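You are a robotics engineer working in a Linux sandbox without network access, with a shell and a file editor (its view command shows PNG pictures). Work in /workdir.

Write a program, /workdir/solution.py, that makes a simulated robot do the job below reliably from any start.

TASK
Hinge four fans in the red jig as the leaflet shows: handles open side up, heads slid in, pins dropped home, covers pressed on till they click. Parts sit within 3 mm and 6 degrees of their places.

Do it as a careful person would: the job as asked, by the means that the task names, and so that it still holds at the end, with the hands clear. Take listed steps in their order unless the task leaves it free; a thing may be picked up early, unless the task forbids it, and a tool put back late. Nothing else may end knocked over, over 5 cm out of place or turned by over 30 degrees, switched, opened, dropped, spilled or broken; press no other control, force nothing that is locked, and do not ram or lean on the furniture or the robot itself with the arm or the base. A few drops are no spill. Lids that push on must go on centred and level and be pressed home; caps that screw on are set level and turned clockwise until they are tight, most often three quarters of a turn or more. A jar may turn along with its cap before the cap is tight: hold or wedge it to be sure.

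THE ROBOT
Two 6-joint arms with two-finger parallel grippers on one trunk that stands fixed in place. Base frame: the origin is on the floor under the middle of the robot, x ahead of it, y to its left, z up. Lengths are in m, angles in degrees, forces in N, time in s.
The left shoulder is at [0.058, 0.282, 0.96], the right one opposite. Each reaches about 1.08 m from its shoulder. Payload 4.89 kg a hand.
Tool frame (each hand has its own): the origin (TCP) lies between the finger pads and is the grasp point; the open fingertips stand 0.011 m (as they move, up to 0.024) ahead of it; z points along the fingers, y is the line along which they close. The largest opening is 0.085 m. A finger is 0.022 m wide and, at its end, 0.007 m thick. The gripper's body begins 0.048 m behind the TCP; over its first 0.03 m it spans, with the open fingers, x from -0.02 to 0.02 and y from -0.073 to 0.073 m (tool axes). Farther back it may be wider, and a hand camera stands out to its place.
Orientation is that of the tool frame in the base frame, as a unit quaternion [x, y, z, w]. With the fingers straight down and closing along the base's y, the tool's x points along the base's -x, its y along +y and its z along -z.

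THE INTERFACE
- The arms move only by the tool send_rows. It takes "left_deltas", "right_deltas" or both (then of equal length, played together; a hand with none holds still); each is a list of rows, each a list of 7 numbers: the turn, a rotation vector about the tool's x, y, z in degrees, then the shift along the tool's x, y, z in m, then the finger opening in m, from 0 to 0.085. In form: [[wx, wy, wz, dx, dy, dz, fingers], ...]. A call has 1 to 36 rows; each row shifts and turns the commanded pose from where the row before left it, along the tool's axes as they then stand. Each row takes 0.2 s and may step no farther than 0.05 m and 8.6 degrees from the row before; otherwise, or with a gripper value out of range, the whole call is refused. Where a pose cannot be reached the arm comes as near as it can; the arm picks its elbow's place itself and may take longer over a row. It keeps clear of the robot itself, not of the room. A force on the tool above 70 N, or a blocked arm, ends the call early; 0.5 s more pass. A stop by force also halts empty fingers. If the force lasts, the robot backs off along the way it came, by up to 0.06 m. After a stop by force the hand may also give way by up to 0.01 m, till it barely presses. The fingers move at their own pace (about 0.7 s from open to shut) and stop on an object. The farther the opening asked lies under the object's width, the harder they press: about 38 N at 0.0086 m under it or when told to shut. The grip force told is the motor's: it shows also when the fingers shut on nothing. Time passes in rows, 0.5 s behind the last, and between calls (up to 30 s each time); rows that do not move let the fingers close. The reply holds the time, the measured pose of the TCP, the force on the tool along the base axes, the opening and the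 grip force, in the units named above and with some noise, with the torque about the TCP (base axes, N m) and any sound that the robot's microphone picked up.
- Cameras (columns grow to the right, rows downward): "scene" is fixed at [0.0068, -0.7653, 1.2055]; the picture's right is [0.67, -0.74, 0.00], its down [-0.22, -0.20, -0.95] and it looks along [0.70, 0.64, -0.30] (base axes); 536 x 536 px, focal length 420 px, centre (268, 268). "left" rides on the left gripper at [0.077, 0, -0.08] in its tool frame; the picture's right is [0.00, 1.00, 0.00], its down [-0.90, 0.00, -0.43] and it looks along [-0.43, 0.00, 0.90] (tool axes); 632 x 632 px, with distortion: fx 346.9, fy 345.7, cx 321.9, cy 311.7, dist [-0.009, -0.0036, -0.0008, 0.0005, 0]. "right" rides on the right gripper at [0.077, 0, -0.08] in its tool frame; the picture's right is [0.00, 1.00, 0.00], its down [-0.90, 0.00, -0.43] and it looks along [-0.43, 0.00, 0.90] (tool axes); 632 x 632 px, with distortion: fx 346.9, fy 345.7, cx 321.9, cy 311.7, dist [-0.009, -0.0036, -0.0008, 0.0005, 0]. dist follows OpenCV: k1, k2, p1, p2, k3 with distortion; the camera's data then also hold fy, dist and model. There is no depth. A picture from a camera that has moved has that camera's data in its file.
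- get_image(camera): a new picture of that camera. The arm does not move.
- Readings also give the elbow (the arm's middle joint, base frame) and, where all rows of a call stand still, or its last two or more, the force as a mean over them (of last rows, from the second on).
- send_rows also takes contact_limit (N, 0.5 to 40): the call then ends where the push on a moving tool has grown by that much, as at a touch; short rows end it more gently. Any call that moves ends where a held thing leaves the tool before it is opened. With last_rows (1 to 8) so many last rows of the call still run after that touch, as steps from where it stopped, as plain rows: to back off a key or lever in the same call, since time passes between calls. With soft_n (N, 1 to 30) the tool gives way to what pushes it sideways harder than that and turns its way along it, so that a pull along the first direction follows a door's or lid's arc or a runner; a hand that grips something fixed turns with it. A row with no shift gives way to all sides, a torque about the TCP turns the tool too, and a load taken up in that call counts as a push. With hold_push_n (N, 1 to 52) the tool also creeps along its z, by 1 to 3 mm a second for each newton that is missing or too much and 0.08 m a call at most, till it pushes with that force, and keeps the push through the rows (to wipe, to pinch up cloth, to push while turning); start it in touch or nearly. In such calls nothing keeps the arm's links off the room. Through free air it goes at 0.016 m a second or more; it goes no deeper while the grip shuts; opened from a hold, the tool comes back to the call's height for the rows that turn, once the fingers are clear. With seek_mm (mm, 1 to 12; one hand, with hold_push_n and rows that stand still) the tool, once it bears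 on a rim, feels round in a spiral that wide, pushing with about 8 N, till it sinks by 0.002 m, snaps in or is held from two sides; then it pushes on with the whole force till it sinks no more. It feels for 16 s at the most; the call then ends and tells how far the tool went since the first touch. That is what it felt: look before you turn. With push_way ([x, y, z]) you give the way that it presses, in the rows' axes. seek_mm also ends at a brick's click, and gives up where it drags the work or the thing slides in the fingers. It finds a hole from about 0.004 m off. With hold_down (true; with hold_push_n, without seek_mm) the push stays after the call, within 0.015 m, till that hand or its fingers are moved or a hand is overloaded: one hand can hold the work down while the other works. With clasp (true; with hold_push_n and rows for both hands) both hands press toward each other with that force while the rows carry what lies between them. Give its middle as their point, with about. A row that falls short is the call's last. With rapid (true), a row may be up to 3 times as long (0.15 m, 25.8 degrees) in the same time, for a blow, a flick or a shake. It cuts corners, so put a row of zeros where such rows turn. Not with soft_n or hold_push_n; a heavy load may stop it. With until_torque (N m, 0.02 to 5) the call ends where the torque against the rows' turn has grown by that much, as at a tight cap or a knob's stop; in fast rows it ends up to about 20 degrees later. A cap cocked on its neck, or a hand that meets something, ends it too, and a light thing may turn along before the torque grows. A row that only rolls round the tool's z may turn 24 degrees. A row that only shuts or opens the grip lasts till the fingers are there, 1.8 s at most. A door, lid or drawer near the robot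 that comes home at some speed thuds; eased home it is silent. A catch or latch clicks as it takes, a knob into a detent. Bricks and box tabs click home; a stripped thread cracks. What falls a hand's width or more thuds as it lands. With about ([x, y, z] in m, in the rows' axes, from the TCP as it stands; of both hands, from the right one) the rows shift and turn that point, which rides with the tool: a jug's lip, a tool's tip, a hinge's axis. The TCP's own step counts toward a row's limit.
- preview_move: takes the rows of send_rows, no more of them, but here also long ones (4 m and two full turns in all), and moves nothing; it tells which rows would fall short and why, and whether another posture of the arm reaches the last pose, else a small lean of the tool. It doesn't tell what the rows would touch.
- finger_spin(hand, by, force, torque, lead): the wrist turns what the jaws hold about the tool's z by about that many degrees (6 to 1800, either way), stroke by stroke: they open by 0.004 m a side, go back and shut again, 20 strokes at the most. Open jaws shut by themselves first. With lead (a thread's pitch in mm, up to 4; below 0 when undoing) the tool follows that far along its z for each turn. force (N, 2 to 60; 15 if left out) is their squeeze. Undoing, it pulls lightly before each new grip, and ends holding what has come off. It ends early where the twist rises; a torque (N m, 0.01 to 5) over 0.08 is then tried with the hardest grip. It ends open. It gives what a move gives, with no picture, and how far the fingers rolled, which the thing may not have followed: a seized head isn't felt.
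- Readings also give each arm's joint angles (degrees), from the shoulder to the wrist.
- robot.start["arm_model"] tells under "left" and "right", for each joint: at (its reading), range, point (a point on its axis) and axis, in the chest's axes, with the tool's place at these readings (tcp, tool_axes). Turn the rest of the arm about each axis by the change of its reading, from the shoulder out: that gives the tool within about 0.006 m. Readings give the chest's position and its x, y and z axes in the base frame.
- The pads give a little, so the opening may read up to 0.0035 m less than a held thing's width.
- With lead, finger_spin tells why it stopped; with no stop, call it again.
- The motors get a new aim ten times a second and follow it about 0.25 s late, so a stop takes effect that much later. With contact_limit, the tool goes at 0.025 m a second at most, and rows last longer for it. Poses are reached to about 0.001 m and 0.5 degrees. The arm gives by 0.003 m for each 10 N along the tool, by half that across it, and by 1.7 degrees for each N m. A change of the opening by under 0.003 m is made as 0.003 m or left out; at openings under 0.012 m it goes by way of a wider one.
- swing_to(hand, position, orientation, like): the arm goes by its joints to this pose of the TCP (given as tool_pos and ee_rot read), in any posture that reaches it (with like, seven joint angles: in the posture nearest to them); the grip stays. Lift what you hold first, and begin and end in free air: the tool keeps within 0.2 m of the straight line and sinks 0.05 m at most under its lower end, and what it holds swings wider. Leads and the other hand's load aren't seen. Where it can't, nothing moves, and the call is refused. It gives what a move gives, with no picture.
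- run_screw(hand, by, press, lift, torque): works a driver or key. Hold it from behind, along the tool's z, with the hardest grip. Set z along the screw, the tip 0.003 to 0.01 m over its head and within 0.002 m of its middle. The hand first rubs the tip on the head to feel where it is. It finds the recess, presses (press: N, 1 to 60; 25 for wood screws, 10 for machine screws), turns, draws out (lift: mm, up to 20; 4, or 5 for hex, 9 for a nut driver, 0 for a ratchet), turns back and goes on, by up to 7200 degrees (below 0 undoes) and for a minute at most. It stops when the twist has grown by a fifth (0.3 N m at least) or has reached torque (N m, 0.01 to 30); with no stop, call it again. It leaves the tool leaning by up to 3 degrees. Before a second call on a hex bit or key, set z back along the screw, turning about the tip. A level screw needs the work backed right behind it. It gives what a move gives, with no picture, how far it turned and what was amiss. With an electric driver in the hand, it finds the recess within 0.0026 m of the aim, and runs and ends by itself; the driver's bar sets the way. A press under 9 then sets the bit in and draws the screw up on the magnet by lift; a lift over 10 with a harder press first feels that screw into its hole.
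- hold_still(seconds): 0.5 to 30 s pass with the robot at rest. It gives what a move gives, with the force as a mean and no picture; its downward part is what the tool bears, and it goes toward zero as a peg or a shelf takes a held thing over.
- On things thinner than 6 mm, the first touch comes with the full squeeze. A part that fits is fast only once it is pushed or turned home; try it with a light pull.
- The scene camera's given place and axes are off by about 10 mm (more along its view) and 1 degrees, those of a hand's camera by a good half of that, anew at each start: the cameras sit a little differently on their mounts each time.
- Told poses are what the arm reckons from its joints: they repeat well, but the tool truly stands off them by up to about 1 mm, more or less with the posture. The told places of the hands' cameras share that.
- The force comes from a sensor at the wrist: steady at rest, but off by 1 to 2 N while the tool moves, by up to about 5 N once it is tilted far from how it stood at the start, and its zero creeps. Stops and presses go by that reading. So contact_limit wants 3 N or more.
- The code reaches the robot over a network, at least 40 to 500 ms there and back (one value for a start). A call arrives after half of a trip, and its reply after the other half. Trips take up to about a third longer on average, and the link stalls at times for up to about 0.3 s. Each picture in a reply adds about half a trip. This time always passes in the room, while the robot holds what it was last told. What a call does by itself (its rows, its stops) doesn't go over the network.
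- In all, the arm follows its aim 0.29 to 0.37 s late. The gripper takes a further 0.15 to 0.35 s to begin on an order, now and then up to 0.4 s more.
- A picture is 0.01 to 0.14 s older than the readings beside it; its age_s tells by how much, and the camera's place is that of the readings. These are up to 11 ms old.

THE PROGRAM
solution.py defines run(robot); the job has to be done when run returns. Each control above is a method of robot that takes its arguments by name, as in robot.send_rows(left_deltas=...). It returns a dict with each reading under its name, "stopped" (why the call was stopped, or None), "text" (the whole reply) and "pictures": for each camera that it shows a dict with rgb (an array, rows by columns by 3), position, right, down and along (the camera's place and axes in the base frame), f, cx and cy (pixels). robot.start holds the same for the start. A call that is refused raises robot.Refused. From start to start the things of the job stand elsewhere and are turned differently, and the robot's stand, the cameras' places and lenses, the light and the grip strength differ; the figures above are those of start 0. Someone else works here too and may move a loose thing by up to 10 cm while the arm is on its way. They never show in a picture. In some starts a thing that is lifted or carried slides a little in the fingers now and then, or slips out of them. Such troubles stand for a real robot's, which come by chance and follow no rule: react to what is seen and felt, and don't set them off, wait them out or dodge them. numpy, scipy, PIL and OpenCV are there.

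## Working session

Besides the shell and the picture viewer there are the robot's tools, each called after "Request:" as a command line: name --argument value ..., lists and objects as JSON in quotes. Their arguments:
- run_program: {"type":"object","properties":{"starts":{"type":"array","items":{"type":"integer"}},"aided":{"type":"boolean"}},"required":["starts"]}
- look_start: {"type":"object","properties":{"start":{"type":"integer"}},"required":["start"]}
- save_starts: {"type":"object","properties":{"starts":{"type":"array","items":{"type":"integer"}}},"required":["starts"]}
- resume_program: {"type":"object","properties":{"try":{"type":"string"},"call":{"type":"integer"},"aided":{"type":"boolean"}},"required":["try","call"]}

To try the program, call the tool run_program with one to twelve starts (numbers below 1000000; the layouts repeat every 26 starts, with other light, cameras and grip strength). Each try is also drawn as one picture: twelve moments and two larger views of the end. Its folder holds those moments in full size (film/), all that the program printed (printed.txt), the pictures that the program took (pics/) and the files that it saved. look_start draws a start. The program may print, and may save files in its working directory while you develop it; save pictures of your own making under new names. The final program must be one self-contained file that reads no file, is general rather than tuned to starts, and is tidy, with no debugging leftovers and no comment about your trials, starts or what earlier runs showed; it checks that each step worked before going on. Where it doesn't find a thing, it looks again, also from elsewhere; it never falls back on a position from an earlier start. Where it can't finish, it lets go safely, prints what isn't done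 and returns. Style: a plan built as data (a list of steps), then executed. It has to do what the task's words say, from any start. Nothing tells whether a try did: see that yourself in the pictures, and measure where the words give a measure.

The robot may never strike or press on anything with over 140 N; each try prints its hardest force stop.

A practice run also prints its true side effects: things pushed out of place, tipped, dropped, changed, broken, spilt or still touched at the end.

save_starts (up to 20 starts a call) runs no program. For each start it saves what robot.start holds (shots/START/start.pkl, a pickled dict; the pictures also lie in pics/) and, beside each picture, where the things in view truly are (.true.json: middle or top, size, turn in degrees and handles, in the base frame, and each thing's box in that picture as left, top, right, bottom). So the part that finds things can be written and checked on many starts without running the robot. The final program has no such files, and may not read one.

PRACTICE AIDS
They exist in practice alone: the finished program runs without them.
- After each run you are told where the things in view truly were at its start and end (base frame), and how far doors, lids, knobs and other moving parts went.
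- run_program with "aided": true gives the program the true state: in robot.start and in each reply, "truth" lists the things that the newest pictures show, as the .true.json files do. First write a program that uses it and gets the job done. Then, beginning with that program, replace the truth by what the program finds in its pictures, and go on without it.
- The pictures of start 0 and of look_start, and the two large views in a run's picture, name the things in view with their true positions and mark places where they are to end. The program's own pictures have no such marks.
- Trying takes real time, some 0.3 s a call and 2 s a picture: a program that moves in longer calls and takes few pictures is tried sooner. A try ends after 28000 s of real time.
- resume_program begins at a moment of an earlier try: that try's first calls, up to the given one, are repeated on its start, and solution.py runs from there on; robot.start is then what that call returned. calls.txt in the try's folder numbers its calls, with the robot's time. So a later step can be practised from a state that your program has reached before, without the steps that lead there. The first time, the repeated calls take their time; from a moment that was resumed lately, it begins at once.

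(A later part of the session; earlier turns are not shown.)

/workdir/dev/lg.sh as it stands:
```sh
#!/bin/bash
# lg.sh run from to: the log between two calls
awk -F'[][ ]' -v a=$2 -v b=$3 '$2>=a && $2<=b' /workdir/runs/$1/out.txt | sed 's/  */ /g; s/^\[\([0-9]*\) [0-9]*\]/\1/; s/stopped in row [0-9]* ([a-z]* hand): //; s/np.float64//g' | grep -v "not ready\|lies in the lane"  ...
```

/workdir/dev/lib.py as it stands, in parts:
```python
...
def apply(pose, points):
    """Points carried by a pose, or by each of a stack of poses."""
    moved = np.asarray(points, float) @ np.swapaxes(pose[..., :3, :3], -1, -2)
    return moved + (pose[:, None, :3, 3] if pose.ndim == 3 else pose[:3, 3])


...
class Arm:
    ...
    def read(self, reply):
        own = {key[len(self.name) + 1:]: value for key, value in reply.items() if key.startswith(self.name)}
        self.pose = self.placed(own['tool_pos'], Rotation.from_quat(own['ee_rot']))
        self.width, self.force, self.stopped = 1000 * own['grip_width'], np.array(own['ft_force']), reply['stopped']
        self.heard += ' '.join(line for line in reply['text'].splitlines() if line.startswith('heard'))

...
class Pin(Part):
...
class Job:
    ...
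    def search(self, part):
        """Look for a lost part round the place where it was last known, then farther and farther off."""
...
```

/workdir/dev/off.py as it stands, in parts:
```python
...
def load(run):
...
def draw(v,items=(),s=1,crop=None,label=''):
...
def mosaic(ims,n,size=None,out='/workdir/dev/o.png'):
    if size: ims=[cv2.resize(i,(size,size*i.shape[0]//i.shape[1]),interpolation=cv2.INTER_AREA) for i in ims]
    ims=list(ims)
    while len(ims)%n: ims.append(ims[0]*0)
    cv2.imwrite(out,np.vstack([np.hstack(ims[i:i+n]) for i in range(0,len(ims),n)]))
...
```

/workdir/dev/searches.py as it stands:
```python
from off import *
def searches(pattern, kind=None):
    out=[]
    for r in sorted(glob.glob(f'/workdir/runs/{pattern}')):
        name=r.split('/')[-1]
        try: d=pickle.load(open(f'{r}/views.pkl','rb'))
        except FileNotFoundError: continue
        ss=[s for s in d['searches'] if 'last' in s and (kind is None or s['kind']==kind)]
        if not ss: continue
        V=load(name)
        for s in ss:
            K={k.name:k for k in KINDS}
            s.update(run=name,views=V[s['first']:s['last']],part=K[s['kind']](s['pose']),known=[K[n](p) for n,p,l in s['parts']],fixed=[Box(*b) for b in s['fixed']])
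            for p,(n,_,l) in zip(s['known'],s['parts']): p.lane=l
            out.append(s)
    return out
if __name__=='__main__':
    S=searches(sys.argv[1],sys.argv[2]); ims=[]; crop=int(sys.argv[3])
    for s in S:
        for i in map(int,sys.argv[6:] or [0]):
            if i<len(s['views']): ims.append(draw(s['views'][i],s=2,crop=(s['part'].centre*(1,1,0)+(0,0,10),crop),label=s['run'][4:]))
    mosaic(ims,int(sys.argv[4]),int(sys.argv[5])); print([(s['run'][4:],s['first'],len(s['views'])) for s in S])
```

```bash
cd /workdir; W=190 N=90 dev/lg.sh 025_start10 585 800 | grep -v " no cover\|STEP press\|see handle" | head -70
```

```text
585 load cover v155 d [ 0.7 0.77 -0.66 0.1 -0.55 0.07] sc [0.91, 0.88] w 20.4
588 load cover v156 d [ 2.23 -0.07 -1.03 -0.05 0.33 -0.22] sc [0.88, 1.0] w 20.4
589 ease left 0.22 [-0.04 -0.24 0.53] F [ 1.3 -1.3 0.9]
590 ease left 0.18 [-0.19 0.04 0.18] F [ 1.1 -0.8 0.4]
591 ease left -0.14 [-0.09 -0.25 -0.14] F [ 1.3 -1.1 0. ]
595 see cover v157 [ -1. 135. 57.1 0. 1.2 -0.5] d [-1.07 -0.15 0.04 -0.04 1.09 -0.04] sc 0.95 44
597 left STOP touch at [ 3.98 135.36 82.72] F [ 1. -1. 0.8] w 0.0
599 press 30 N: height over seat -0.49
601 left STOP touch at [ 5.08 135.16 82.72] F [ 1. -0.6 0.9] w 0.0
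603 press 50 N: height over seat -0.79
603 LOSE cover 135.0 [ -1. 135. 57.1 0. 1.2 -0.5] does not go home (0.95, 44)
603 TROUBLE the cover does not go home
603 STEP mount cover 135.0
603 SEARCH cover [ -1. 135. 57.1 0. 1.2 -0.5] from v 158
617 FOUND cover v158-162 [ -1. 135. 15.] [ -3. 134.9 57. -1.7 -0.1 -0. ]
617 grip cover right cost 0.8 at [ -3. 134.9 57. -1.7 -0.1 -0. ] start 0.0 10.0 hold 48 0.0 lean 2
619 see cover v163 [ -2.4 134.9 57.3 -1.7 -0.1 0.1] d [ 0.58 -0.05 0.33 0. -0. 0.19] sc 0.76 46
625 load cover v164 d [ 0.22 0.63 -0.29 0.29 0.96 0.04] sc [0.79, 0.76] w 20.7
626 EMULATED DROP cover
627 right STOP the held thing left the tool at [ -0.56 110.46 93.17] F [-1. 0.3 0.3] w 11.1
627 TROUBLE the right arm was held up: the held thing left the tool
628 LOSE cover None [ -0.1 110.6 77.2 -0.1 0.1 -0.4] was let go (0.76, 46)
631 STEP mount cover 135.0
631 SEARCH cover [ -0.1 110.6 77.2 -0.1 0.1 -0.4] from v 165
662 FOUND cover v175-179 [-50. 250. 15.] [ 2.9 312.8 6.1 -4.5 0.1 -45.6]
662 grip cover left cost 7.4 at [ 2.9 312.8 6.1 -4.5 0.1 -45.6] start 0.0 10.0 hold 78 6.0 lean 11
664 see cover v180 [ 3. 312.7 6. -4.5 0.1 -45.6] d [ 0.09 -0.04 -0.07 0.01 0. -0.05] sc 1.0 45
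670 load cover v181 d [ 0.4 1.17 -0.49 1.35 -0.48 0.04] sc [0.73, 0.63] w 20.7
672 load cover v182 d [ 0.47 0.16 -0.76 0.51 -0.5 -0. ] sc [0.91, 0.83] w 20.7
673 ease left 0.02 [-0.16 -0.01 -0.4 ] F [ 2. -0.6 -0.1]
674 ease left -0.2 [-0.07 -0.5 -0.2 ] F [ 2. -1. 1.1]
675 ease left 0.2 [-0.17 -0.3 0.18] F [ 2. -0.7 0.6]
679 see cover v183 [ -4.6 138.1 57.1 0.1 -0. 5.9] d [-4.7 2.87 0.02 0.04 -0.13 6.35] sc 0.79 28
679 LOSE cover None [ -4.6 138.1 57.1 0.1 -0. 5.9] does not lie in its seat (0.79, 28)
679 TROUBLE the cover does not lie in its seat
679 STEP mount cover 135.0
679 SEARCH cover [ -4.6 138.1 57.1 0.1 -0. 5.9] from v 184
715 FOUND cover v194-198 [-50. 0. 15.] [ -2.9 155.6 53.3 153.5 -1.3 5.9]
715 grip cover left cost 20.8 at [ -2.9 155.6 53.3 153.5 -1.3 5.9] start 0.0 10.0 hold 154 0.0 lean 35
719 see cover v199 [ -4.8 155.1 53.1 153.5 -1.3 6.5] d [-1.95 0.22 0.3 0.02 0.23 -0.55] sc 0.74 27
724 LOSE cover None [ -4.8 155.1 53.1 153.5 -1.3 6.5] did not come between the fingers (0.74, 27)
724 TROUBLE the cover did not come between the fingers
724 STEP mount cover 135.0
724 SEARCH cover [ -4.8 155.1 53.1 153.5 -1.3 6.5] from v 200
783 FOUND cover v220-224 [200. 0. 15.] [ 0.5 145.5 54.1 -2.7 -1.5 -1.3]
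783 grip cover right cost 20.8 at [ 0.5 145.5 54.1 -2.7 -1.5 -1.3] start 0.0 10.0 hold 122 6.9 lean 24
785 see cover v225 [ -5.2 150. 54. -2.7 -1.5 -0.3] d [-5.84 4.3 0.26 0.03 -0.03 1.05] sc 0.71 28
785 TROUBLE the cover has moved
785 STEP mount cover 135.0
785 DRAG plan ('right', array([ 40.4, 159.3, 81.1, 15. , 0. , -30. ]), array([-9., 29., 0.])) 1.1
789 LOSE cover None [-14.2 178.6 54. -2.7 -1.5 -0.3] had to be drawn into the open (0.71, 28)
789 TROUBLE the cover had to be drawn into the open
789 STEP mount cover 135.0
789 SEARCH cover [-14.2 178.6 54. -2.7 -1.5 -0.3] from v 226
```

```bash
cd /workdir; W=190 N=190 dev/lg.sh 025_start11 596 900 | grep -v " no cover\|STEP press\|see handle\|load cover" | head -70
```

```text
596 STEP mount cover -135.0
596 SEARCH cover [ -6.7 234.2 54.6 0.5 1.1 82.9] from v 184
609 FOUND cover v184-188 [ -7. 234. 15.] [ -8.9 237.4 6.8 2.2 3.1 83.6]
609 DRAG plan ('left', array([ -2.1, 209.6, 33.8, 0. , 0. , 0. ]), array([18., 24., 0.])) 1.2
611 left STOP touch at [ -1.66 210.15 32.19] F [ 1.2 -1.1 1.8] w 0.0
613 LOSE cover None [ 9.4 261.2 6.8 2.2 3.1 83.6] had to be drawn into the open (0.99, 153)
613 TROUBLE the cover had to be drawn into the open
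613 STEP mount cover -135.0
613 SEARCH cover [ 9.4 261.2 6.8 2.2 3.1 83.6] from v 189
623 FOUND cover v189-193 [ 9. 261. 15.] [ -6.3 243.2 6. 0.4 -0. 84.2]
623 grip cover left cost 32.7 at [ -6.3 243.2 6. 0.4 -0. 84.2] start 1.0 4.0 hold 114 6.9 lean 22
625 see cover v194 [ -6.8 243.4 6.3 0.4 -0.1 84.2] d [ 0.17 0.55 0.31 -0. -0.01 0. ] sc 1.0 40
631 END ('spot', (15.0)) [ 47. 260. 6. 0. 0. 60.]
634 ease left 1.21 [ 0.37 -0.13 1.17] F [1.5 0.1 2.4]
637 grip cover right cost 6.2 at [ 47. 260. 6. 0. 0. 60.] start 0.0 10.0 hold 66 3.0 lean 22
643 see cover v197 [ 47.5 260.2 6. -0. 0. 60.1] d [ 0.41 -0.29 -0.01 -0. 0. 0.06] sc 1.0 29
652 ease left -0.76 [ 0.24 0.77 -0.22] F [ 0.6 -1. 0.8]
653 ease left -0.76 [ 0.32 0.66 -0.82] F [ 0.1 -0.5 0.5]
654 ease left 0.54 [ 0.09 -0.01 0.54] F [ 0.7 -0.7 1. ]
658 see cover v200 [ -0.1 -134.6 57.6 -0.4 -0.4 -0.4] d [ 0.25 -0.13 0.78 -0.21 -0.41 -0.7 ] sc 0.88 34
660 right STOP touch at [ 0.23 -134.43 83.09] F [ 1. -0.1 0.1] w 0.0
661 right heard: snap at [ 0.33 -134.34 81.19] F [-6.5 -1.1 30.5] w 0.0
662 press 30 N: height over seat 0.08
662 STEP mount cover -45.0
662 grip cover right cost 1.6 at [-77.2 324.5 16.9 -0. 0.1 2.7] start 0.0 10.0 hold 50 0.0 lean 10
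665 see cover v201 [-78. 324.5 16.8 -0. 0.1 2.7] d [-0.85 0.13 -0.12 -0. 0.02 -0. ] sc 1.0 29
675 ease left 0.23 [-0.25 -0.23 -0.04] F [ 0.8 -0.9 0.3]
676 ease left 0.19 [-0.09 -0.55 0.18] F [ 0.9 -0.4 0.2]
677 ease left -0.62 [ 0. -0.35 -0.69] F [ 1.2 -0.3 0.8]
681 see cover v204 [ 0.8 -45.1 57.2 -0.1 -0.2 -0.5] d [ 0.28 -0.39 0.1 -0.11 -0.23 0.07] sc 0.97 29
683 right STOP touch at [ -0.01 -44.63 82.88] F [ 0.9 -0.6 0.7] w 0.0
684 right heard: snap at [ -0.22 -44.34 81.08] F [-7.7 -2. 29.5] w 0.0
685 press 30 N: height over seat -0.23
685 STEP mount cover 45.0
685 grip cover left cost 1.4 at [-79.3 375.3 17. -0.1 0.1 1.3] start 0.0 10.0 hold 50 0.0 lean 10
689 see cover v205 [-79.7 375.4 16.9 -0.1 0.1 1.2] d [-0.42 0.04 -0.06 -0. 0.01 -0.12] sc 1.0 29
698 ease left -0.41 [ 0.15 0.46 -0.81] F [ 1.4 -1.7 -0.4]
699 ease left -0.1 [-0.12 0.34 -0.11] F [ 1.4 -1. 0.1]
700 ease left 1.89 [-0.05 0.29 1.88] F [ 0.7 -1.2 3. ]
704 see cover v208 [ 4.1 47.4 57.9 0. -0.8 -0.3] d [ 4.85 2.42 0.85 -0.1 -0.89 -0.48] sc 0.62 29
704 LOSE cover None [ 4.1 47.4 57.9 0. -0.8 -0.3] does not lie in its seat (0.62, 29)
704 TROUBLE the cover does not lie in its seat
704 STEP mount cover 45.0
704 SEARCH cover [ 4.1 47.4 57.9 0. -0.8 -0.3] from v 209
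718 FOUND cover v209-213 [ 4. 47. 15.] [-1.6 46.6 62.7 -0.6 -0.2 -0.1]
718 grip cover right cost 1.0 at [-1.6 46.6 62.7 -0.6 -0.2 -0.1] start 0.0 10.0 hold 48 0.0 lean 1
720 see cover v214 [-2.1 46. 62.8 -0.6 -0.2 0.2] d [-0.46 -0.6 0.12 0.01 -0.03 0.3 ] sc 0.67 30
729 ease left -0.18 [-0.71 0.16 -0.53] F [ 1.6 -0.5 -0.2]
730 ease left 0.31 [-0.49 0.16 0.27] F [ 1. -0.1 0.3]
731 right STOP touch at [-1.86 45.16 81.78] F [ 0.9 -0.7 0.3] w 20.4
731 ease left 2.03 [-0.54 0.05 2. ] F [ 0.9 -0.7 0.3]
735 see cover v217 [ 0.8 44.5 58.6 0. -1.4 1.3] d [ 1.33 -0.39 1.46 -0.08 -1.48 1.27] sc 0.97 30
737 right STOP touch at [-0.55 44.57 87.28] F [ 1.1 -0.6 0.8] w 0.0
739 press 30 N: height over seat 5.43
741 right STOP touch at [-0.25 44.67 87.48] F [ 0.8 -0.4 1.5] w 0.0
743 press 50 N: height over seat 5.33
743 LOSE cover 45.0 [ 0.8 44.5 58.6 0. -1.4 1.3] does not go home (0.97, 30)
743 TROUBLE the cover does not go home
743 STEP mount cover 45.0
743 SEARCH cover [ 0.8 44.5 58.6 0. -1.4 1.3] from v 218
753 FOUND cover v218-222 [ 1. 44. 15.] [ 0.1 45. 62.8 0.2 -0.2 1. ]
753 grip cover right cost 0.7 at [ 0.1 45. 62.8 0.2 -0.2 1. ] start 0.0 10.0 hold 48 0.0 lean 0
755 see cover v223 [-0.5 45.4 62.7 0.2 -0.2 1. ] d [-0.54 0.39 -0.13 -0. 0.02 -0.06] sc 0.9 30
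764 ease left -0.17 [ 0.24 0.18 -0.16] F [ 0.6 -0.7 0.6]
765 ease left 0.44 [-0.5 0.51 0.44] F [ 0.9 -0.5 0.4]
766 ease left 2.2 [0.39 0.17 2.23] F [ 0.9 -0.1 3.4]
770 see cover v226 [ 4. 45.1 57.5 0.2 -0.4 0. ] d [ 4.7 -0.42 0.36 0.07 -0.44 0.09] sc 0.97 29
770 LOSE cover None [ 4. 45.1 57.5 0.2 -0.4 0. ] does not lie in its seat (0.97, 29)
770 TROUBLE the cover does not lie in its seat
770 STEP mount cover 45.0
```

```bash
cd /workdir/dev; python3 - <<'E'
from off import *
V=load('025_start11'); W=load('025_start10')
ims=[draw(V[n],[],s=3,crop=((0,45,55),220)) for n in (207,209,211,212)]+[draw(W[n],[],s=3,crop=((0,135,55),220)) for n in (157,158,160,161)]+[draw(W[n],[],s=3,crop=((0,135,55),220)) for n in (165,182,184,186)]
mosaic(ims,4,450)
E
```

```text
(no output)
```

View /workdir/dev/o.png

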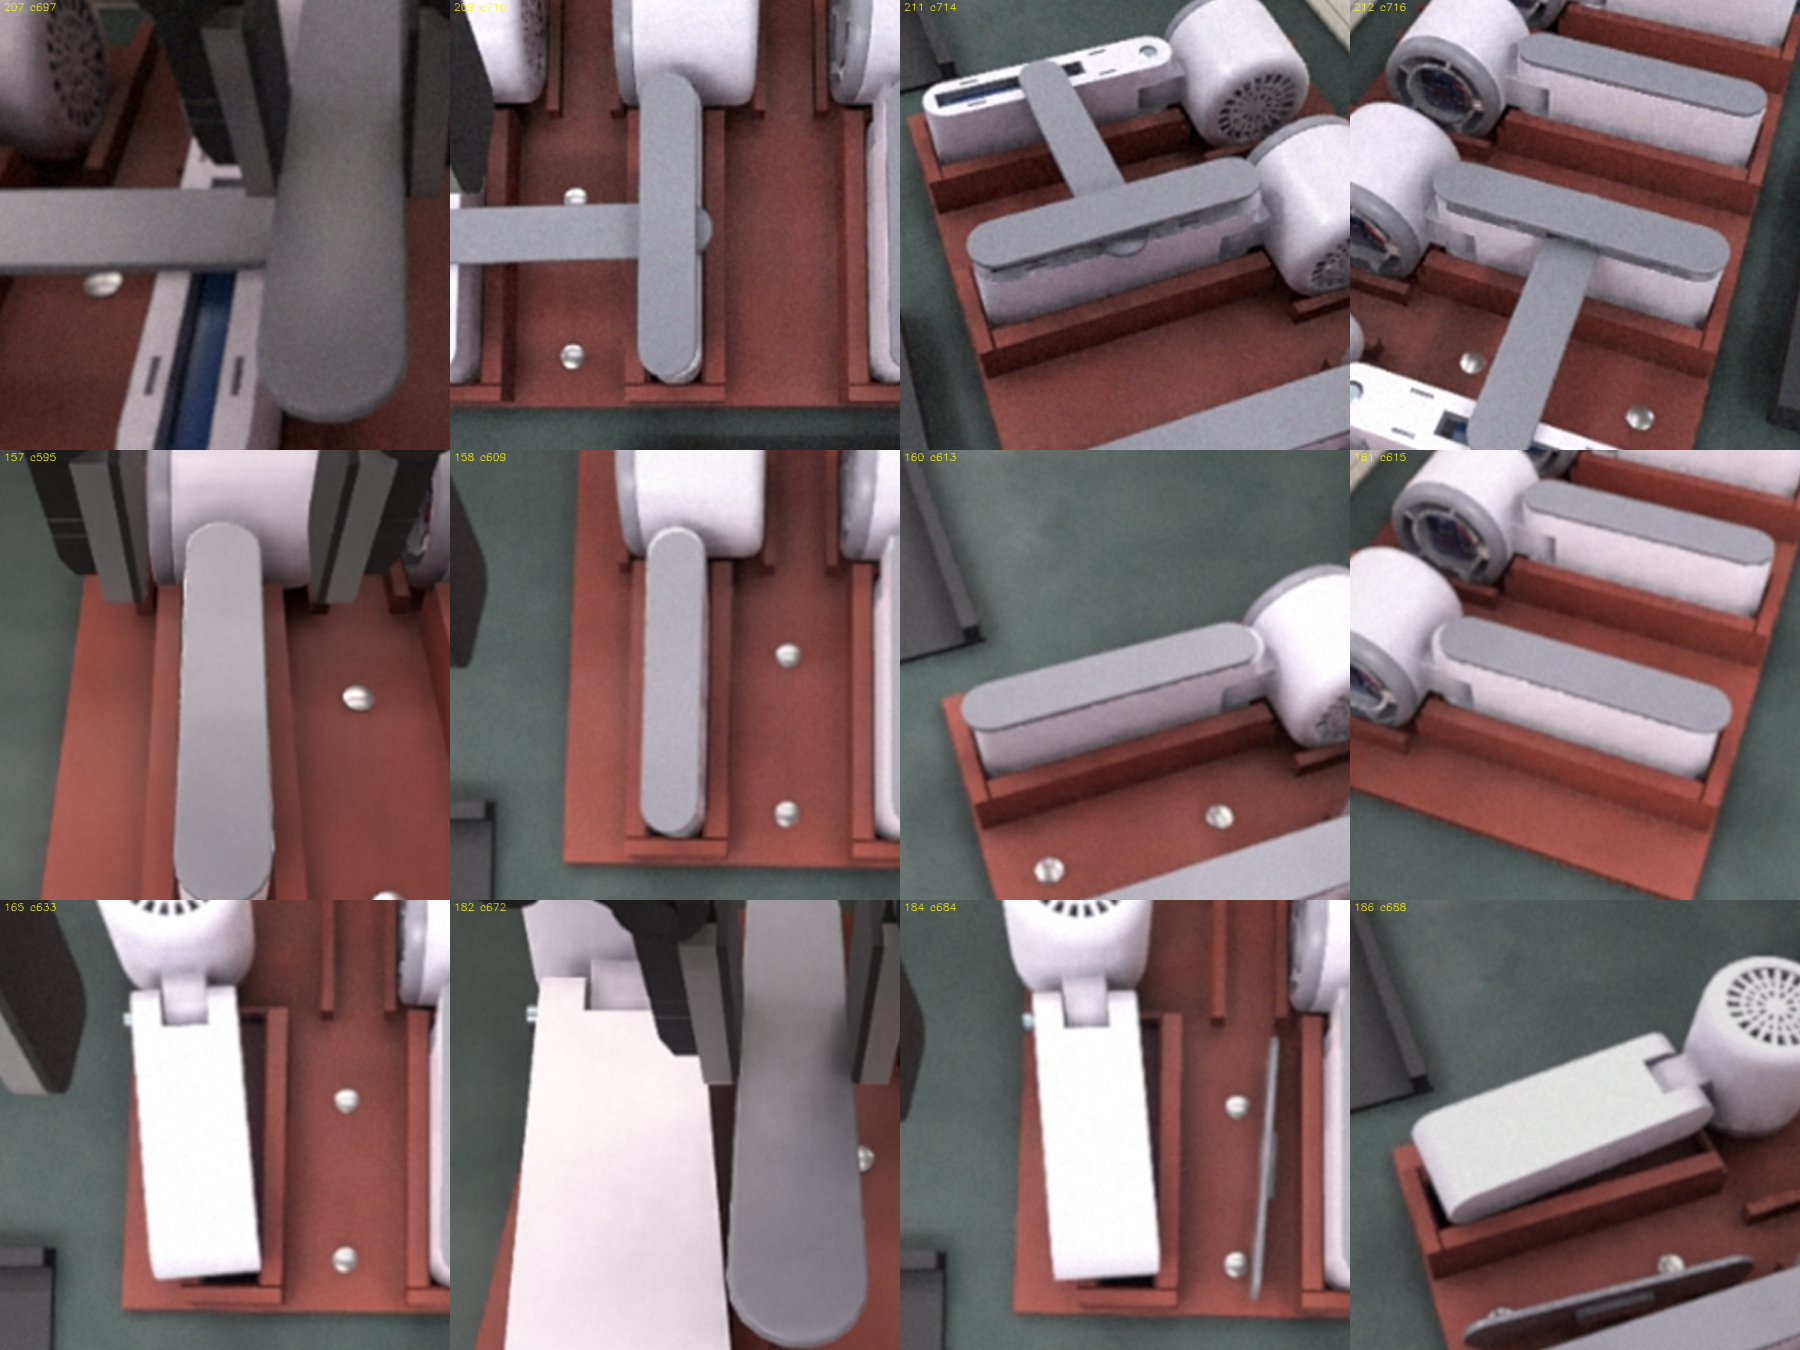

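```bash
cd /workdir; ls runs/025_start10; python3 - <<'E'
import glob,re,numpy as np
rows=[]
for f in sorted(glob.glob('/workdir/runs/0*/out.txt')):
    L=open(f).read().split('\n')
    for i,l in enumerate(L):
        if 'STEP press_home cover' in l or 'STEP press_cover' in l or 'STEP snap' in l:
            prev=[x for x in L[max(0,i-3):i] if 'see cover' in x]
            if not prev: continue
            m=re.search(r'd \[([^\]]*)\]',prev[-1]); d=np.array(m.group(1).split(),float)
            nxt=[]
            for x in L[i+1:i+9]:
                if 'STEP' in x: break
                nxt.append(x)
            n=sum(' press ' in x for x in nxt); ok=any('snap' in x for x in nxt)
            F=[re.search(r'F \[([^\]]*)\]',x).group(1) for x in nxt if 'snap' in x]
            arm='left' if any('left' in x for x in nxt) else 'right'
            rows.append((f.split('/')[-2],l.split()[-1],d,n,ok,F,arm))
print(len(rows))
D=np.array([r[2] for r in rows]); print(D.mean(0).round(2),D.std(0).round(2),np.percentile(D[:,0],[0,2,10,50,90,98,100]))
for r in rows:
    if r[3]!=1 or not r[4] or abs(r[2][0])>0.9: print(r)
for arm in ('left','right'):
    F=np.array([np.array(r[5][0].split(),float) for r in rows if r[5] and r[6]==arm]); print(arm,len(F),F.mean(0).round(1),F.std(0).round(1))
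E
```

```text
calls.txt
film
film.png
out.txt
pics
printed.txt
solution.py
views.pkl
59
[-0.    0.04  0.97 -0.06  0.15  0.11] [0.45 0.2  0.6  0.18 0.48 0.27] [-1.31   -1.0868 -0.428   0.07    0.3     1.2196  1.41  ]
('024_start7', '45.0', array([-1.09,  0.41,  0.43, -0.25,  1.11, -0.02]), 1, True, [' 2.3  1.6 29.4'], 'left')
('024_start8', '-45.0', array([-1.31,  0.02,  0.85,  0.18,  0.69,  0.32]), 1, True, ['-8.2 -1.6 29.1'], 'right')
('025_start10', '135.0', array([-1.07, -0.15,  0.04, -0.04,  1.09, -0.04]), 2, False, [], 'left')
('025_start11', '45.0', array([ 1.33, -0.39,  1.46, -0.08, -1.48,  1.27]), 2, False, [], 'right')
('025_start11', '45.0', array([ 1.41, -0.24,  1.46, -0.11, -1.66,  0.36]), 2, False, [], 'right')
('025_start11', '45.0', array([-0.86,  0.51, -0.8 ,  0.23,  0.96,  0.18]), 2, False, [], 'right')
left 11 [-4.5  3.7 29.9] [2.2 1.  0.7]
right 44 [-7.4 -1.2 30. ] [1.3 1.  0.8]
```

```bash
cd /workdir; W=170 N=190 dev/lg.sh 025_start9 425 660 | grep -v " no pin\|STEP \|see handle\|TROUBLE\|SEARCH" | head -70
```

```text
427 right STOP touch at [45.82 44.32 77.8 ] F [0.5 0.2 1.4] w 0.0
429 press 8 N: height over seat -0.65
430 grip pin right cost 1.3 at [-117.9 -75.3 36.2 -0.6 0.1 0. ] start 0.0 10.0 hold 4 0.0 lean 8
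432 see pin v118 [-117.5 -75.4 36.2 -1.4 0.1 0. ] d [ 0.42 -0.11 -0.08 -0.81 -0.01 0. ] sc 0.52 114
437 load pin v119 d [ 0. 0.94 -0.18 -1.06 0.01 0.02] sc [0.82, 0.78] w 6.8
438 EMULATED DROP pin
439 right STOP the held thing left the tool at [ 47.38 -46.21 112.11] F [-0.1 0.2 -0.4] w 0.0
440 LOSE pin None [ 45.4 -45. 101.1 0.3 0. 0.1] was let go (0.52, 114)
453 FOUND pin v120-124 [ 45. -45. 15.] [ 30.1 18.9 9.1 -0. -87.5 -60.8]
453 DRAG plan ('right', array([24.7, 7.4, 37.2, 0. , 0. , 90. ]), array([-14., -6., 0.])) 1.2
455 right STOP touch at [24.3 7.43 35.63] F [-0.4 -0.4 2.2] w 0.0
457 LOSE pin None [ 16.2 13.2 9.1 -0. -87.5 -60.8] had to be drawn into the open (0.79, 216)
467 FOUND pin v125-129 [24. -1. 15.] [ 28.7 18.2 9. 0. -87.6 -59.9]
467 DRAG plan ('right', array([23.4, 6.7, 37.1, 0. , 0. , 90. ]), array([-14., -5., 0.])) 1.2
469 right STOP touch at [23.1 6.73 35.23] F [-0.6 -0.3 1.9] w 0.0
471 LOSE pin None [ 14.4 13.7 9. 0. -87.6 -59.9] had to be drawn into the open (0.72, 263)
481 FOUND pin v130-134 [22. -0. 15.] [ 28.3 17.5 9.6 0. -87.1 -59.9]
481 DRAG plan ('right', array([22.9, 6. , 37.7, 0. , 0. , 90. ]), array([-14., -5., 0.])) 1.2
483 right STOP touch at [22.6 5.83 35.53] F [-0.3 -0.1 0.7] w 0.0
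485 LOSE pin None [ 14. 13. 9.6 0. -87.1 -59.9] had to be drawn into the open (0.72, 258)
495 FOUND pin v135-139 [22. -1. 15.] [ 27.3 17.2 9. -0. -87.6 -61.4]
495 DRAG plan ('right', array([26.2, 4.5, 37.1, 0. , 0. , 60. ]), array([-15., -3., 0.])) 1.2
497 right STOP touch at [26.49 4.73 36.64] F [-0.7 -0.4 0.9] w 0.0
499 LOSE pin None [ 12.6 13.9 9. -0. -87.6 -61.4] had to be drawn into the open (0.76, 251)
509 FOUND pin v140-144 [20. -0. 15.] [ 30. 21.5 9.6 0. -87.1 -73.6]
509 grip pin right cost 1.4 at [-117.7 -35.4 36.4 -2. 0.6 -0. ] start 0.0 10.0 hold 8 0.0 lean 8
511 see pin v145 [-118.3 -35. 36.3 -2.2 0.6 -0. ] d [-0.58 0.4 -0.06 -0.22 -0.04 -0. ] sc 0.57 98
516 load pin v146 d [-0.01 0.57 1.05 -0.15 0.01 -0.02] sc [0.75, 0.79] w 6.8
517 EMULATED DROP pin
518 right STOP the held thing left the tool at [-86.47 -18.75 58.53] F [ 0.5 -1.3 -0.8] w 0.0
519 LOSE pin None [-84.6 -17.9 48.8 -0.5 0.2 0.1] was let go (0.57, 98)
532 FOUND pin v147-151 [-85. -18. 15.] [-80.2 -35.5 2.1 180. -58.1 2. ]
532 DRAG plan ('right', array([-114.6, -42.3, 45.9, 0. , 0. , 0. ]), array([ 3., -80., 0.])) 1.3
536 LOSE pin None [ -76.8 -115.4 2.1 180. -58.1 2. ] had to be drawn into the open (0.89, 450)
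546 FOUND pin v152-156 [ -90. -116. 15.] [ -69.4 -142.1 2.6 0. -88. 85.6]
546 DRAG plan ('right', array([ -79.7, -134.8, 30.7, 0. , 0. , 0. ]), array([-27., -14., 0.])) 1.1
550 LOSE pin None [ -96.1 -155.9 2.6 0. -88. 85.6] had to be drawn into the open (0.85, 423)
560 FOUND pin v157-161 [ -95. -140. 15.] [ -68.3 -153.4 2.8 -0. -87.8 89.1]
560 grip pin right cost 30.6 at [ -68.3 -153.4 2.8 -0. -87.8 89.1] start 0.0 10.0 hold 69 0.0 lean 2
562 see pin v162 [ -68. -153.4 2.9 0.6 -87.5 89.2] d [ 0.11 -0.33 0. 0.58 0.31 -0. ] sc 0.48 50
565 right STOP touch at [ -77.06 -136.14 23.31] F [-0.6 0.1 0.7] w 42.0
568 LOSE pin None [ -68. -153.4 2.9 0.6 -87.5 89.2] did not come between the fingers (0.48, 50)
588 FOUND pin v168-172 [-112. -125. 15.] [ -68.7 -122.9 3.1 -0. -87.5 -88.9]
588 grip pin right cost 28.6 at [ -68.7 -122.9 3.1 -0. -87.5 -88.9] start 0.0 10.0 hold 70 0.0 lean 3
590 see pin v173 [ -67.7 -126.6 3.1 -0.2 -87.4 -84.9] d [ 0.21 0.94 -3.78 3.83 0.07 0.18] sc 0.42 50
592 right STOP touch at [ -75.28 -144.62 29.64] F [-0.4 0. 0.6] w 42.3
594 LOSE pin None [ -67.7 -126.6 3.1 -0.2 -87.4 -84.9] did not come between the fingers (0.42, 50)
604 FOUND pin v174-178 [ -66. -143. 15.] [ -68.2 -110.2 2.6 0. -87.9 -88.3]
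604 DRAG plan ('right', array([ -81.3, -104.8, 28.8, 15. , 0. , -90. ]), array([-27., -14., 0.])) 1.2
607 right STOP touch at [ -80.94 -104.43 24.23] F [-0.1 -0.7 0.3] w 0.0
609 LOSE pin None [ -94.8 -124. 2.6 0. -87.9 -88.3] had to be drawn into the open (0.88, 468)
619 FOUND pin v179-183 [ -94. -140. 15.] [ -68.1 -119.6 2.6 0. -87.9 -91.6]
619 grip pin right cost 29.9 at [ -68.1 -119.6 2.6 0. -87.9 -91.6] start 1.0 4.0 hold 70 0.0 lean 2
621 see pin v184 [ -68.1 -120.5 2.6 -0.3 -87.8 -91.5] d [ 0.08 0.03 -0.9 -0.22 0.14 0. ] sc 0.46 50
624 right STOP touch at [ -77.96 -137.83 24.32] F [-0.4 -0.3 1. ] w 36.0
627 LOSE pin None [ -68.1 -120.5 2.6 -0.3 -87.8 -91.5] did not come between the fingers (0.46, 50)
637 FOUND pin v185-189 [ -69. -136. 15.] [ -68.5 -139.4 3. -0. -87.6 88.1]
637 DRAG plan ('right', array([ -78.9, -136.7, 31.1, 0. , 0. , 0. ]), array([-20., -22., 0.])) 1.1
641 LOSE pin None [ -88.8 -161.5 3. -0. -87.6 88.1] had to be drawn into the open (0.91, 389)
651 FOUND pin v190-194 [ -88. -146. 15.] [ -68.7 -152.6 2.8 0. -87.7 88. ]
651 grip cover right cost 1.2 at [-97.5 245.8 16.6 0. 0. -4.2] start 0.0 10.0 hold 48 0.0 lean 0
653 see cover v195 [-97.7 246.1 16.4 0. 0.1 -4.3] d [-0.21 0.28 -0.13 -0. 0.02 -0.04] sc 1.0 46
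658 load cover v196 d [ 0.58 0.4 -0.68 -0.21 0.05 -0.02] sc [0.92, 0.94] w 20.4
```

```bash
cd /workdir; W=170 N=400 dev/lg.sh 025_start1 440 900 | grep -v " no pin\|STEP \|see handle\|SEARCH" | head -40
```

```text
442 right STOP touch at [ 50.78 133.82 78.99] F [-0.2 0.7 2.6] w 0.0
444 press 8 N: height over seat -0.51
445 grip pin right cost 1.6 at [-126.6 -47.2 36. -0.8 -0.7 0. ] start 0.0 10.0 hold 8 0.0 lean 9
448 see pin v138 [-126.4 -46.9 36. -0.6 -0.8 0. ] d [ 0.16 0.26 0.01 0.16 -0.04 0. ] sc 0.54 71
453 load pin v139 d [ 0.01 -0.4 0.61 0.45 0. 0.02] sc [0.59, 0.59] w 6.8
454 EMULATED DROP pin
455 right STOP the held thing left the tool at [-87.3 -0.21 62.41] F [-0.5 0.5 0.4] w 0.0
455 TROUBLE the right arm was held up: the held thing left the tool
456 LOSE pin None [-85.7 -0.4 52.2 -0.2 0. -0.1] was let go (0.54, 71)
469 FOUND pin v140-144 [-86. -0. 15.] [-68.9 56.7 2.9 0. -87.7 -88.3]
469 grip pin right cost 31.6 at [-68.9 56.7 2.9 0. -87.7 -88.3] start 1.0 4.0 hold 70 0.0 lean 2
471 LOSE pin None [-68.9 56.7 2.9 0. -87.7 -88.3] is not where it was (0.36, 50)
471 TROUBLE the pin is not where it was
491 FOUND pin v151-155 [-112. 0. 15.] [-69. 57. 3.6 0. -87.1 -90.8]
491 grip pin right cost 21.8 at [-69. 57. 3.6 0. -87.1 -90.8] start 0.0 10.0 hold 70 0.0 lean 3
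493 LOSE pin None [-69. 57. 3.6 0. -87.1 -90.8] is not where it was (0.32, 50)
493 TROUBLE the pin is not where it was
503 FOUND pin v157-161 [-69. 41. 15.] [47.7 45.5 55.4 1.4 24.5 0.6]
503 DRAG plan ('right', array([37.5, 43.4, 82.2, 0. , 0. , 0. ]), array([-23., -44., 0.])) 1.1
507 LOSE pin None [24.6 1.1 55.4 1.4 24.5 0.6] had to be drawn into the open (0.94, 426)
507 TROUBLE the pin had to be drawn into the open
517 FOUND pin v162-166 [18. 1. 15.] [45.3 45.8 55.3 -9.6 -1.9 0.3]
517 DRAG plan ('right', array([39.7, 38.9, 81.5, 0. , 0. , 0. ]), array([-7., 50., 0.])) 1.2
519 right STOP touch at [39.83 39.23 77.86] F [-0.2 0.8 1.2] w 0.0
521 LOSE pin None [38.7 95.4 55.3 -9.6 -1.9 0.3] had to be drawn into the open (0.78, 250)
521 TROUBLE the pin had to be drawn into the open
531 FOUND pin v167-171 [39. 93. 15.] [45.6 44.3 55.8 21.2 8.5 3.3]
531 DRAG plan ('right', array([35.2, 42. , 82.8, 0. , 0. , 0. ]), array([-37., 34., 0.])) 1.2
533 right STOP touch at [34.83 42.03 78.06] F [-0.5 0.9 1.6] w 0.0
535 LOSE pin None [ 8.8 78.1 55.8 21.2 8.5 3.3] had to be drawn into the open (0.79, 275)
535 TROUBLE the pin had to be drawn into the open
545 FOUND pin v172-176 [ 6. 84. 15.] [ 45.3 -46.3 56. 21.7 7.1 2.8]
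545 DRAG plan ('right', array([ 34.9, -39.6, 83. , 0. , 0. , 0. ]), array([-37., 34., 0.])) 1.0
549 LOSE pin None [ 8.4 -12.5 56. 21.7 7.1 2.8] had to be drawn into the open (0.86, 197)
549 TROUBLE the pin had to be drawn into the open
559 FOUND pin v177-181 [ 6. -7. 15.] [44.9 45.2 55.2 -0. -1. 0. ]
561 right STOP touch at [44.83 45.42 77.76] F [-0.3 1.4 1. ] w 0.0
563 press 8 N: height over seat -0.51
566 right STOP touch at [44.93 45.42 78.06] F [-0.2 1.1 1.2] w 0.0
568 press 20 N: height over seat -0.21
```

```bash
cd /workdir; sed -n '1,3p;556,570p' runs/025_start9/calls.txt | cut -c1-200; tail -3 runs/025_start9/out.txt; cd dev;  python3 - <<'E'
from off import *
V=load('025_start9'); W=load('025_start1')
ims=[draw(V[n],[],s=4,crop=((-68,-138,3),130)) for n in (157,158,159,162)]+[draw(V[n],[],s=4,crop=((24,0,8),130)) for n in (120,122,140,142)]+[draw(W[n],[],s=4,crop=((-68,41,3),130)) for n in (140,142,143,145)]
mosaic(ims,4,420)
E
```

```text
1 4.5 s send_rows
2 8.5 s send_rows
3 8.8 s get_image
556 1519.7 s get_image
557 1525.9 s send_rows
558 1526.2 s get_image
559 1534.3 s send_rows
560 1534.6 s get_image
561 1546.7 s send_rows
562 1546.9 s get_image
563 1548.3 s send_rows
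564 1550.7 s send_rows
565 1552.4 s send_rows
566 1554.4 s send_rows
567 1556.4 s send_rows
568 1558.3 s send_rows
569 1562.0 s send_rows
570 1562.3 s get_image
[696 1943] right jig [ 807.82 -269.57  759.31    0.13    0.14    0.03] mount [ 1.93  8.94 -1.26 -0.15  0.04  0.12]
[696 1943] left jig [ 808.59 -269.72  758.86    0.05    0.1     0.02] mount [-0.8  -2.77 12.31 -0.28  0.16  0.64]
[696 1943] RESULT 24 of 32
```

View /workdir/dev/o.png

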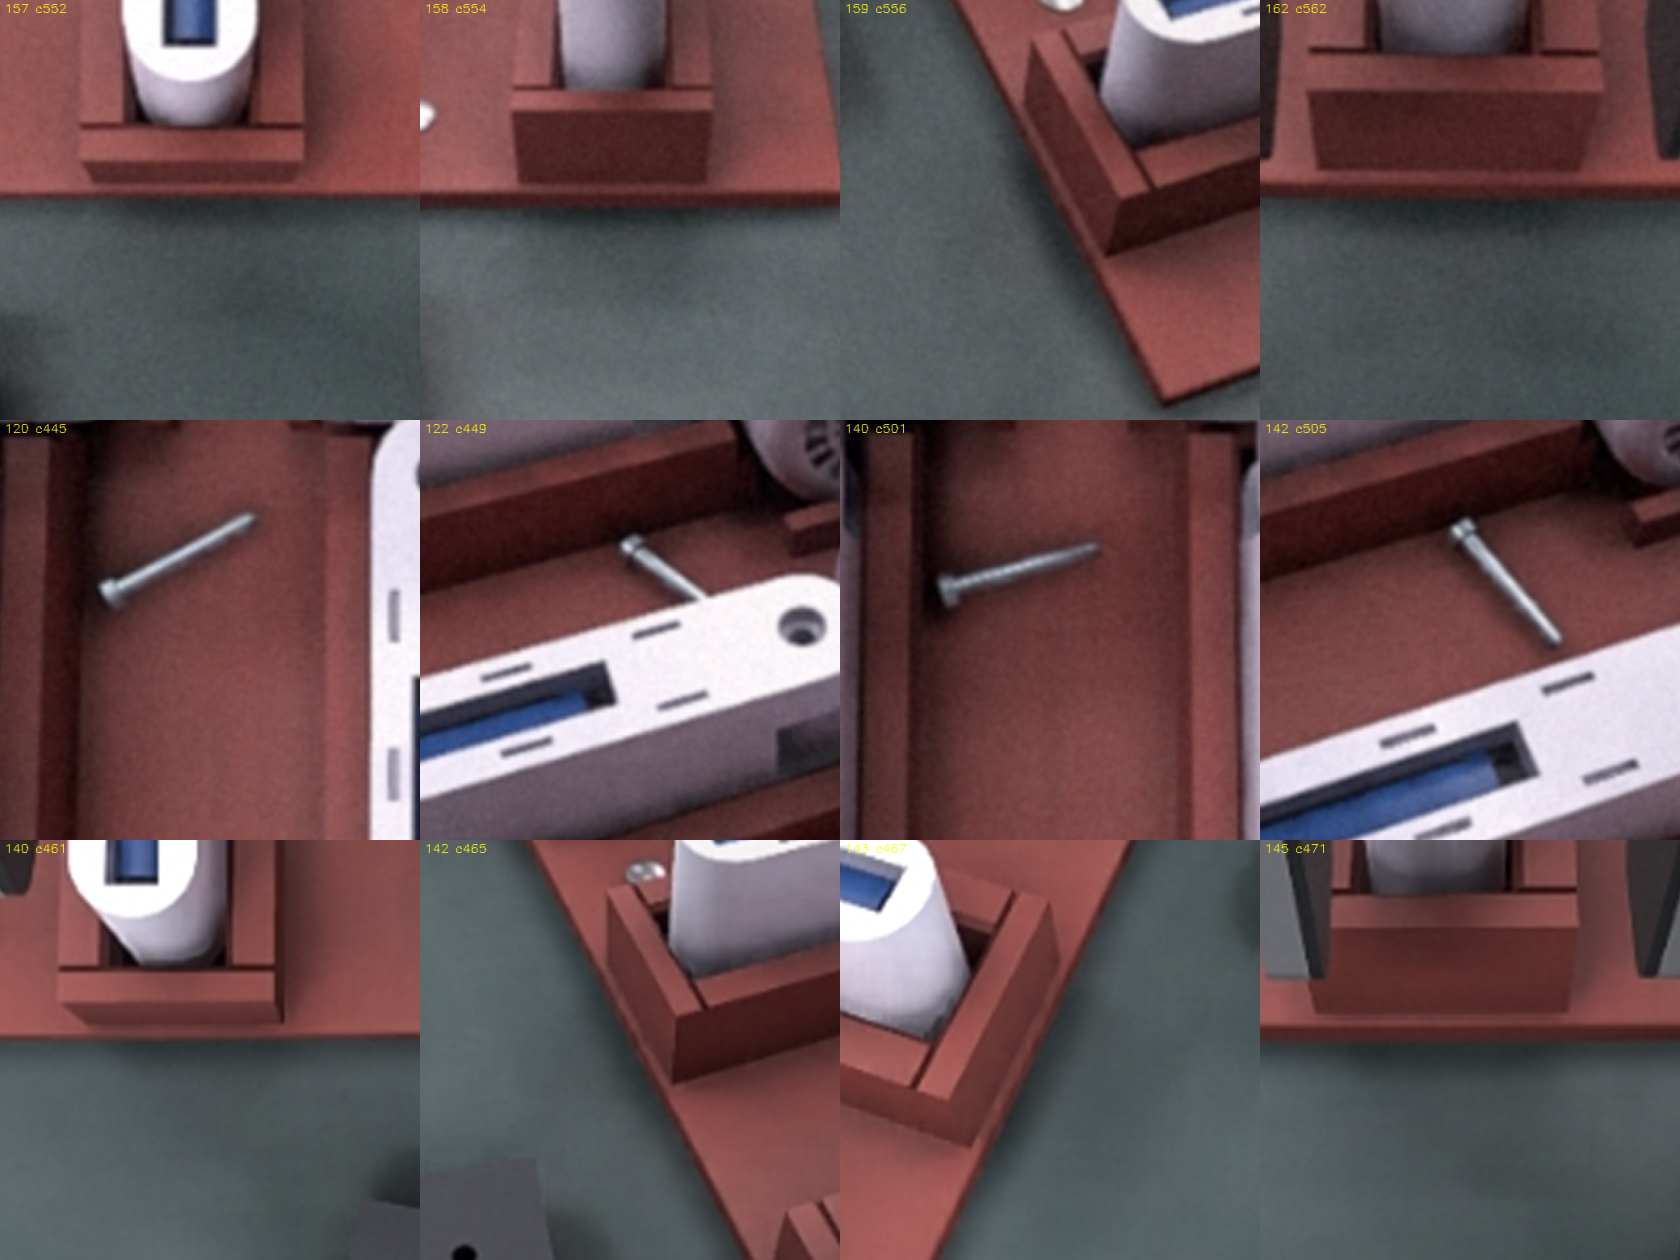

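```bash
cd /workdir/dev; cat > t.py <<'E'
from searches import *
S=[s for s in searches('02[1-5]*','pin') if s['found'] is not None]
ims=[]
for s in S:
    c=apply(s['found'],Pin.middle) if abs(s['found'][2,2])<0.8 else s['found'][:3,3]
    v=s['views'][0]
    ims.append(draw(v,[],s=3,crop=(c,70),label=s['run'][1:3]+'_'+s['run'][9:]))
    print(len(ims)-1,s['run'],s['first'],s['found'][:3,3].round(),round(s['found'][2,2],2),end=' | ')
mosaic(ims,9,200)
E
python3 t.py
```

```text
0 021_start0 83 [-78. -81.   6.] 0.13 | 1 021_start3 101 [-133.  -13.   37.] 1.0 | 2 021_start4 79 [-93. 135.   7.] 0.2 | 3 021_start4 87 [-91. 136.   3.] -0.01 | 4 021_start5 72 [-89. 170.   3.] 0.01 | 5 021_start5 86 [68. 35. 11.] -0.88 | 6 021_start5 101 [-58.  -1.  11.] 0.22 | 7 021_start5 107 [-58.  -2.  10.] 0.22 | 8 021_start5 113 [-58.  -5.  11.] 0.23 | 9 021_start5 119 [-59.  -5.  10.] 0.22 | 10 021_start5 129 [-114.  180.    3.] 0.0 | 11 021_start5 136 [-113.  179.    4.] 0.01 | 12 021_start5 143 [-113.  179.    3.] -0.02 | 13 021_start5 155 [ -22. -200.   33.] 1.0 | 14 021_start5 180 [  45. -135.   57.] 0.98 | 15 023_start0 68 [-85. 198.   4.] 0.05 | 16 023_start0 85 [-116.  -54.   37.] 1.0 | 17 023_start0 96 [-16.  -1.   9.] 0.04 | 18 023_start0 109 [-111.  -93.   37.] 1.0 | 19 023_start5 59 [-71. 173.  33.] 1.0 | 20 023_start5 70 [41.  4.  9.] 0.04 | 21 023_start5 83 [-138.  -32.   37.] 0.99 | 22 023_start5 94 [-138.  -72.   37.] 1.0 | 23 023_start6 59 [-19. 170.  10.] 0.05 | 24 023_start6 66 [-19. 169.   9.] 0.04 | 25 023_start6 80 [-62. -17.   9.] 0.24 | 26 023_start6 87 [-60. -16.   9.] 0.24 | 27 023_start6 92 [-60. -12.  10.] 0.25 | 28 023_start6 97 [-59.  -0.   9.] 0.24 | 29 023_start6 110 [-116.  -43.   37.] 1.0 | 30 023_start6 121 [ -84. -170.    4.] 0.05 | 31 025_start1 129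 [-76.  -4.   4.] 0.05 | 32 025_start1 140 [-69.  57.   3.] 0.04 | 33 025_start1 151 [-69.  57.   4.] 0.05 | 34 025_start1 157 [48. 45. 55.] 0.91 | 35 025_start1 162 [45. 46. 55.] 0.99 | 36 025_start1 167 [46. 44. 56.] 0.92 | 37 025_start1 172 [ 45. -46.  56.] 0.92 | 38 025_start1 177 [45. 45. 55.] 1.0 | 39 025_start1 189 [ 45. -45.  56.] 0.99 | 40 025_start1 196 [44.  4.  9.] 0.05 | 41 025_start1 210 [-24.  -4.   9.] 0.05 | 42 025_start10 82 [-125.   30.   38.] 1.0 | 43 025_start10 93 [-21.  -5.   9.] 0.05 | 44 025_start10 107 [53. -8.  9.] 0.04 | 45 025_start10 112 [39. -2.  9.] 0.04 | 46 025_start11 96 [-84.  55.  33.] 0.99 | 47 025_start11 113 [-107.  -68.   37.] 1.0 | 48 025_start9 91 [-75. 202.   3.] 0.04 | 49 025_start9 106 [-31.   3.  10.] 0.05 | 50 025_start9 120 [30. 19.  9.] 0.04 | 51 025_start9 125 [29. 18.  9.] 0.04 | 52 025_start9 130 [28. 17. 10.] 0.05 | 53 025_start9 135 [27. 17.  9.] 0.04 | 54 025_start9 140 [30. 22. 10.] 0.05 | 55 025_start9 147 [-80. -35.   2.] -0.53 | 56 025_start9 152 [ -69. -142.    3.] 0.04 | 57 025_start9 157 [ -68. -153.    3.] 0.04 | 58 025_start9 168 [ -69. -123.    3.] 0.04 | 59 025_start9 174 [ -68. -110.    3.] 0.04 | 60 025_start9 179 [ -68. -120.    3.] 0.04 | 61 025_start9 185 [ -69. -139.    3.] 0.04 | 62 025_start9 190 [ -69. -153.    3.] 0.04 | 
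```

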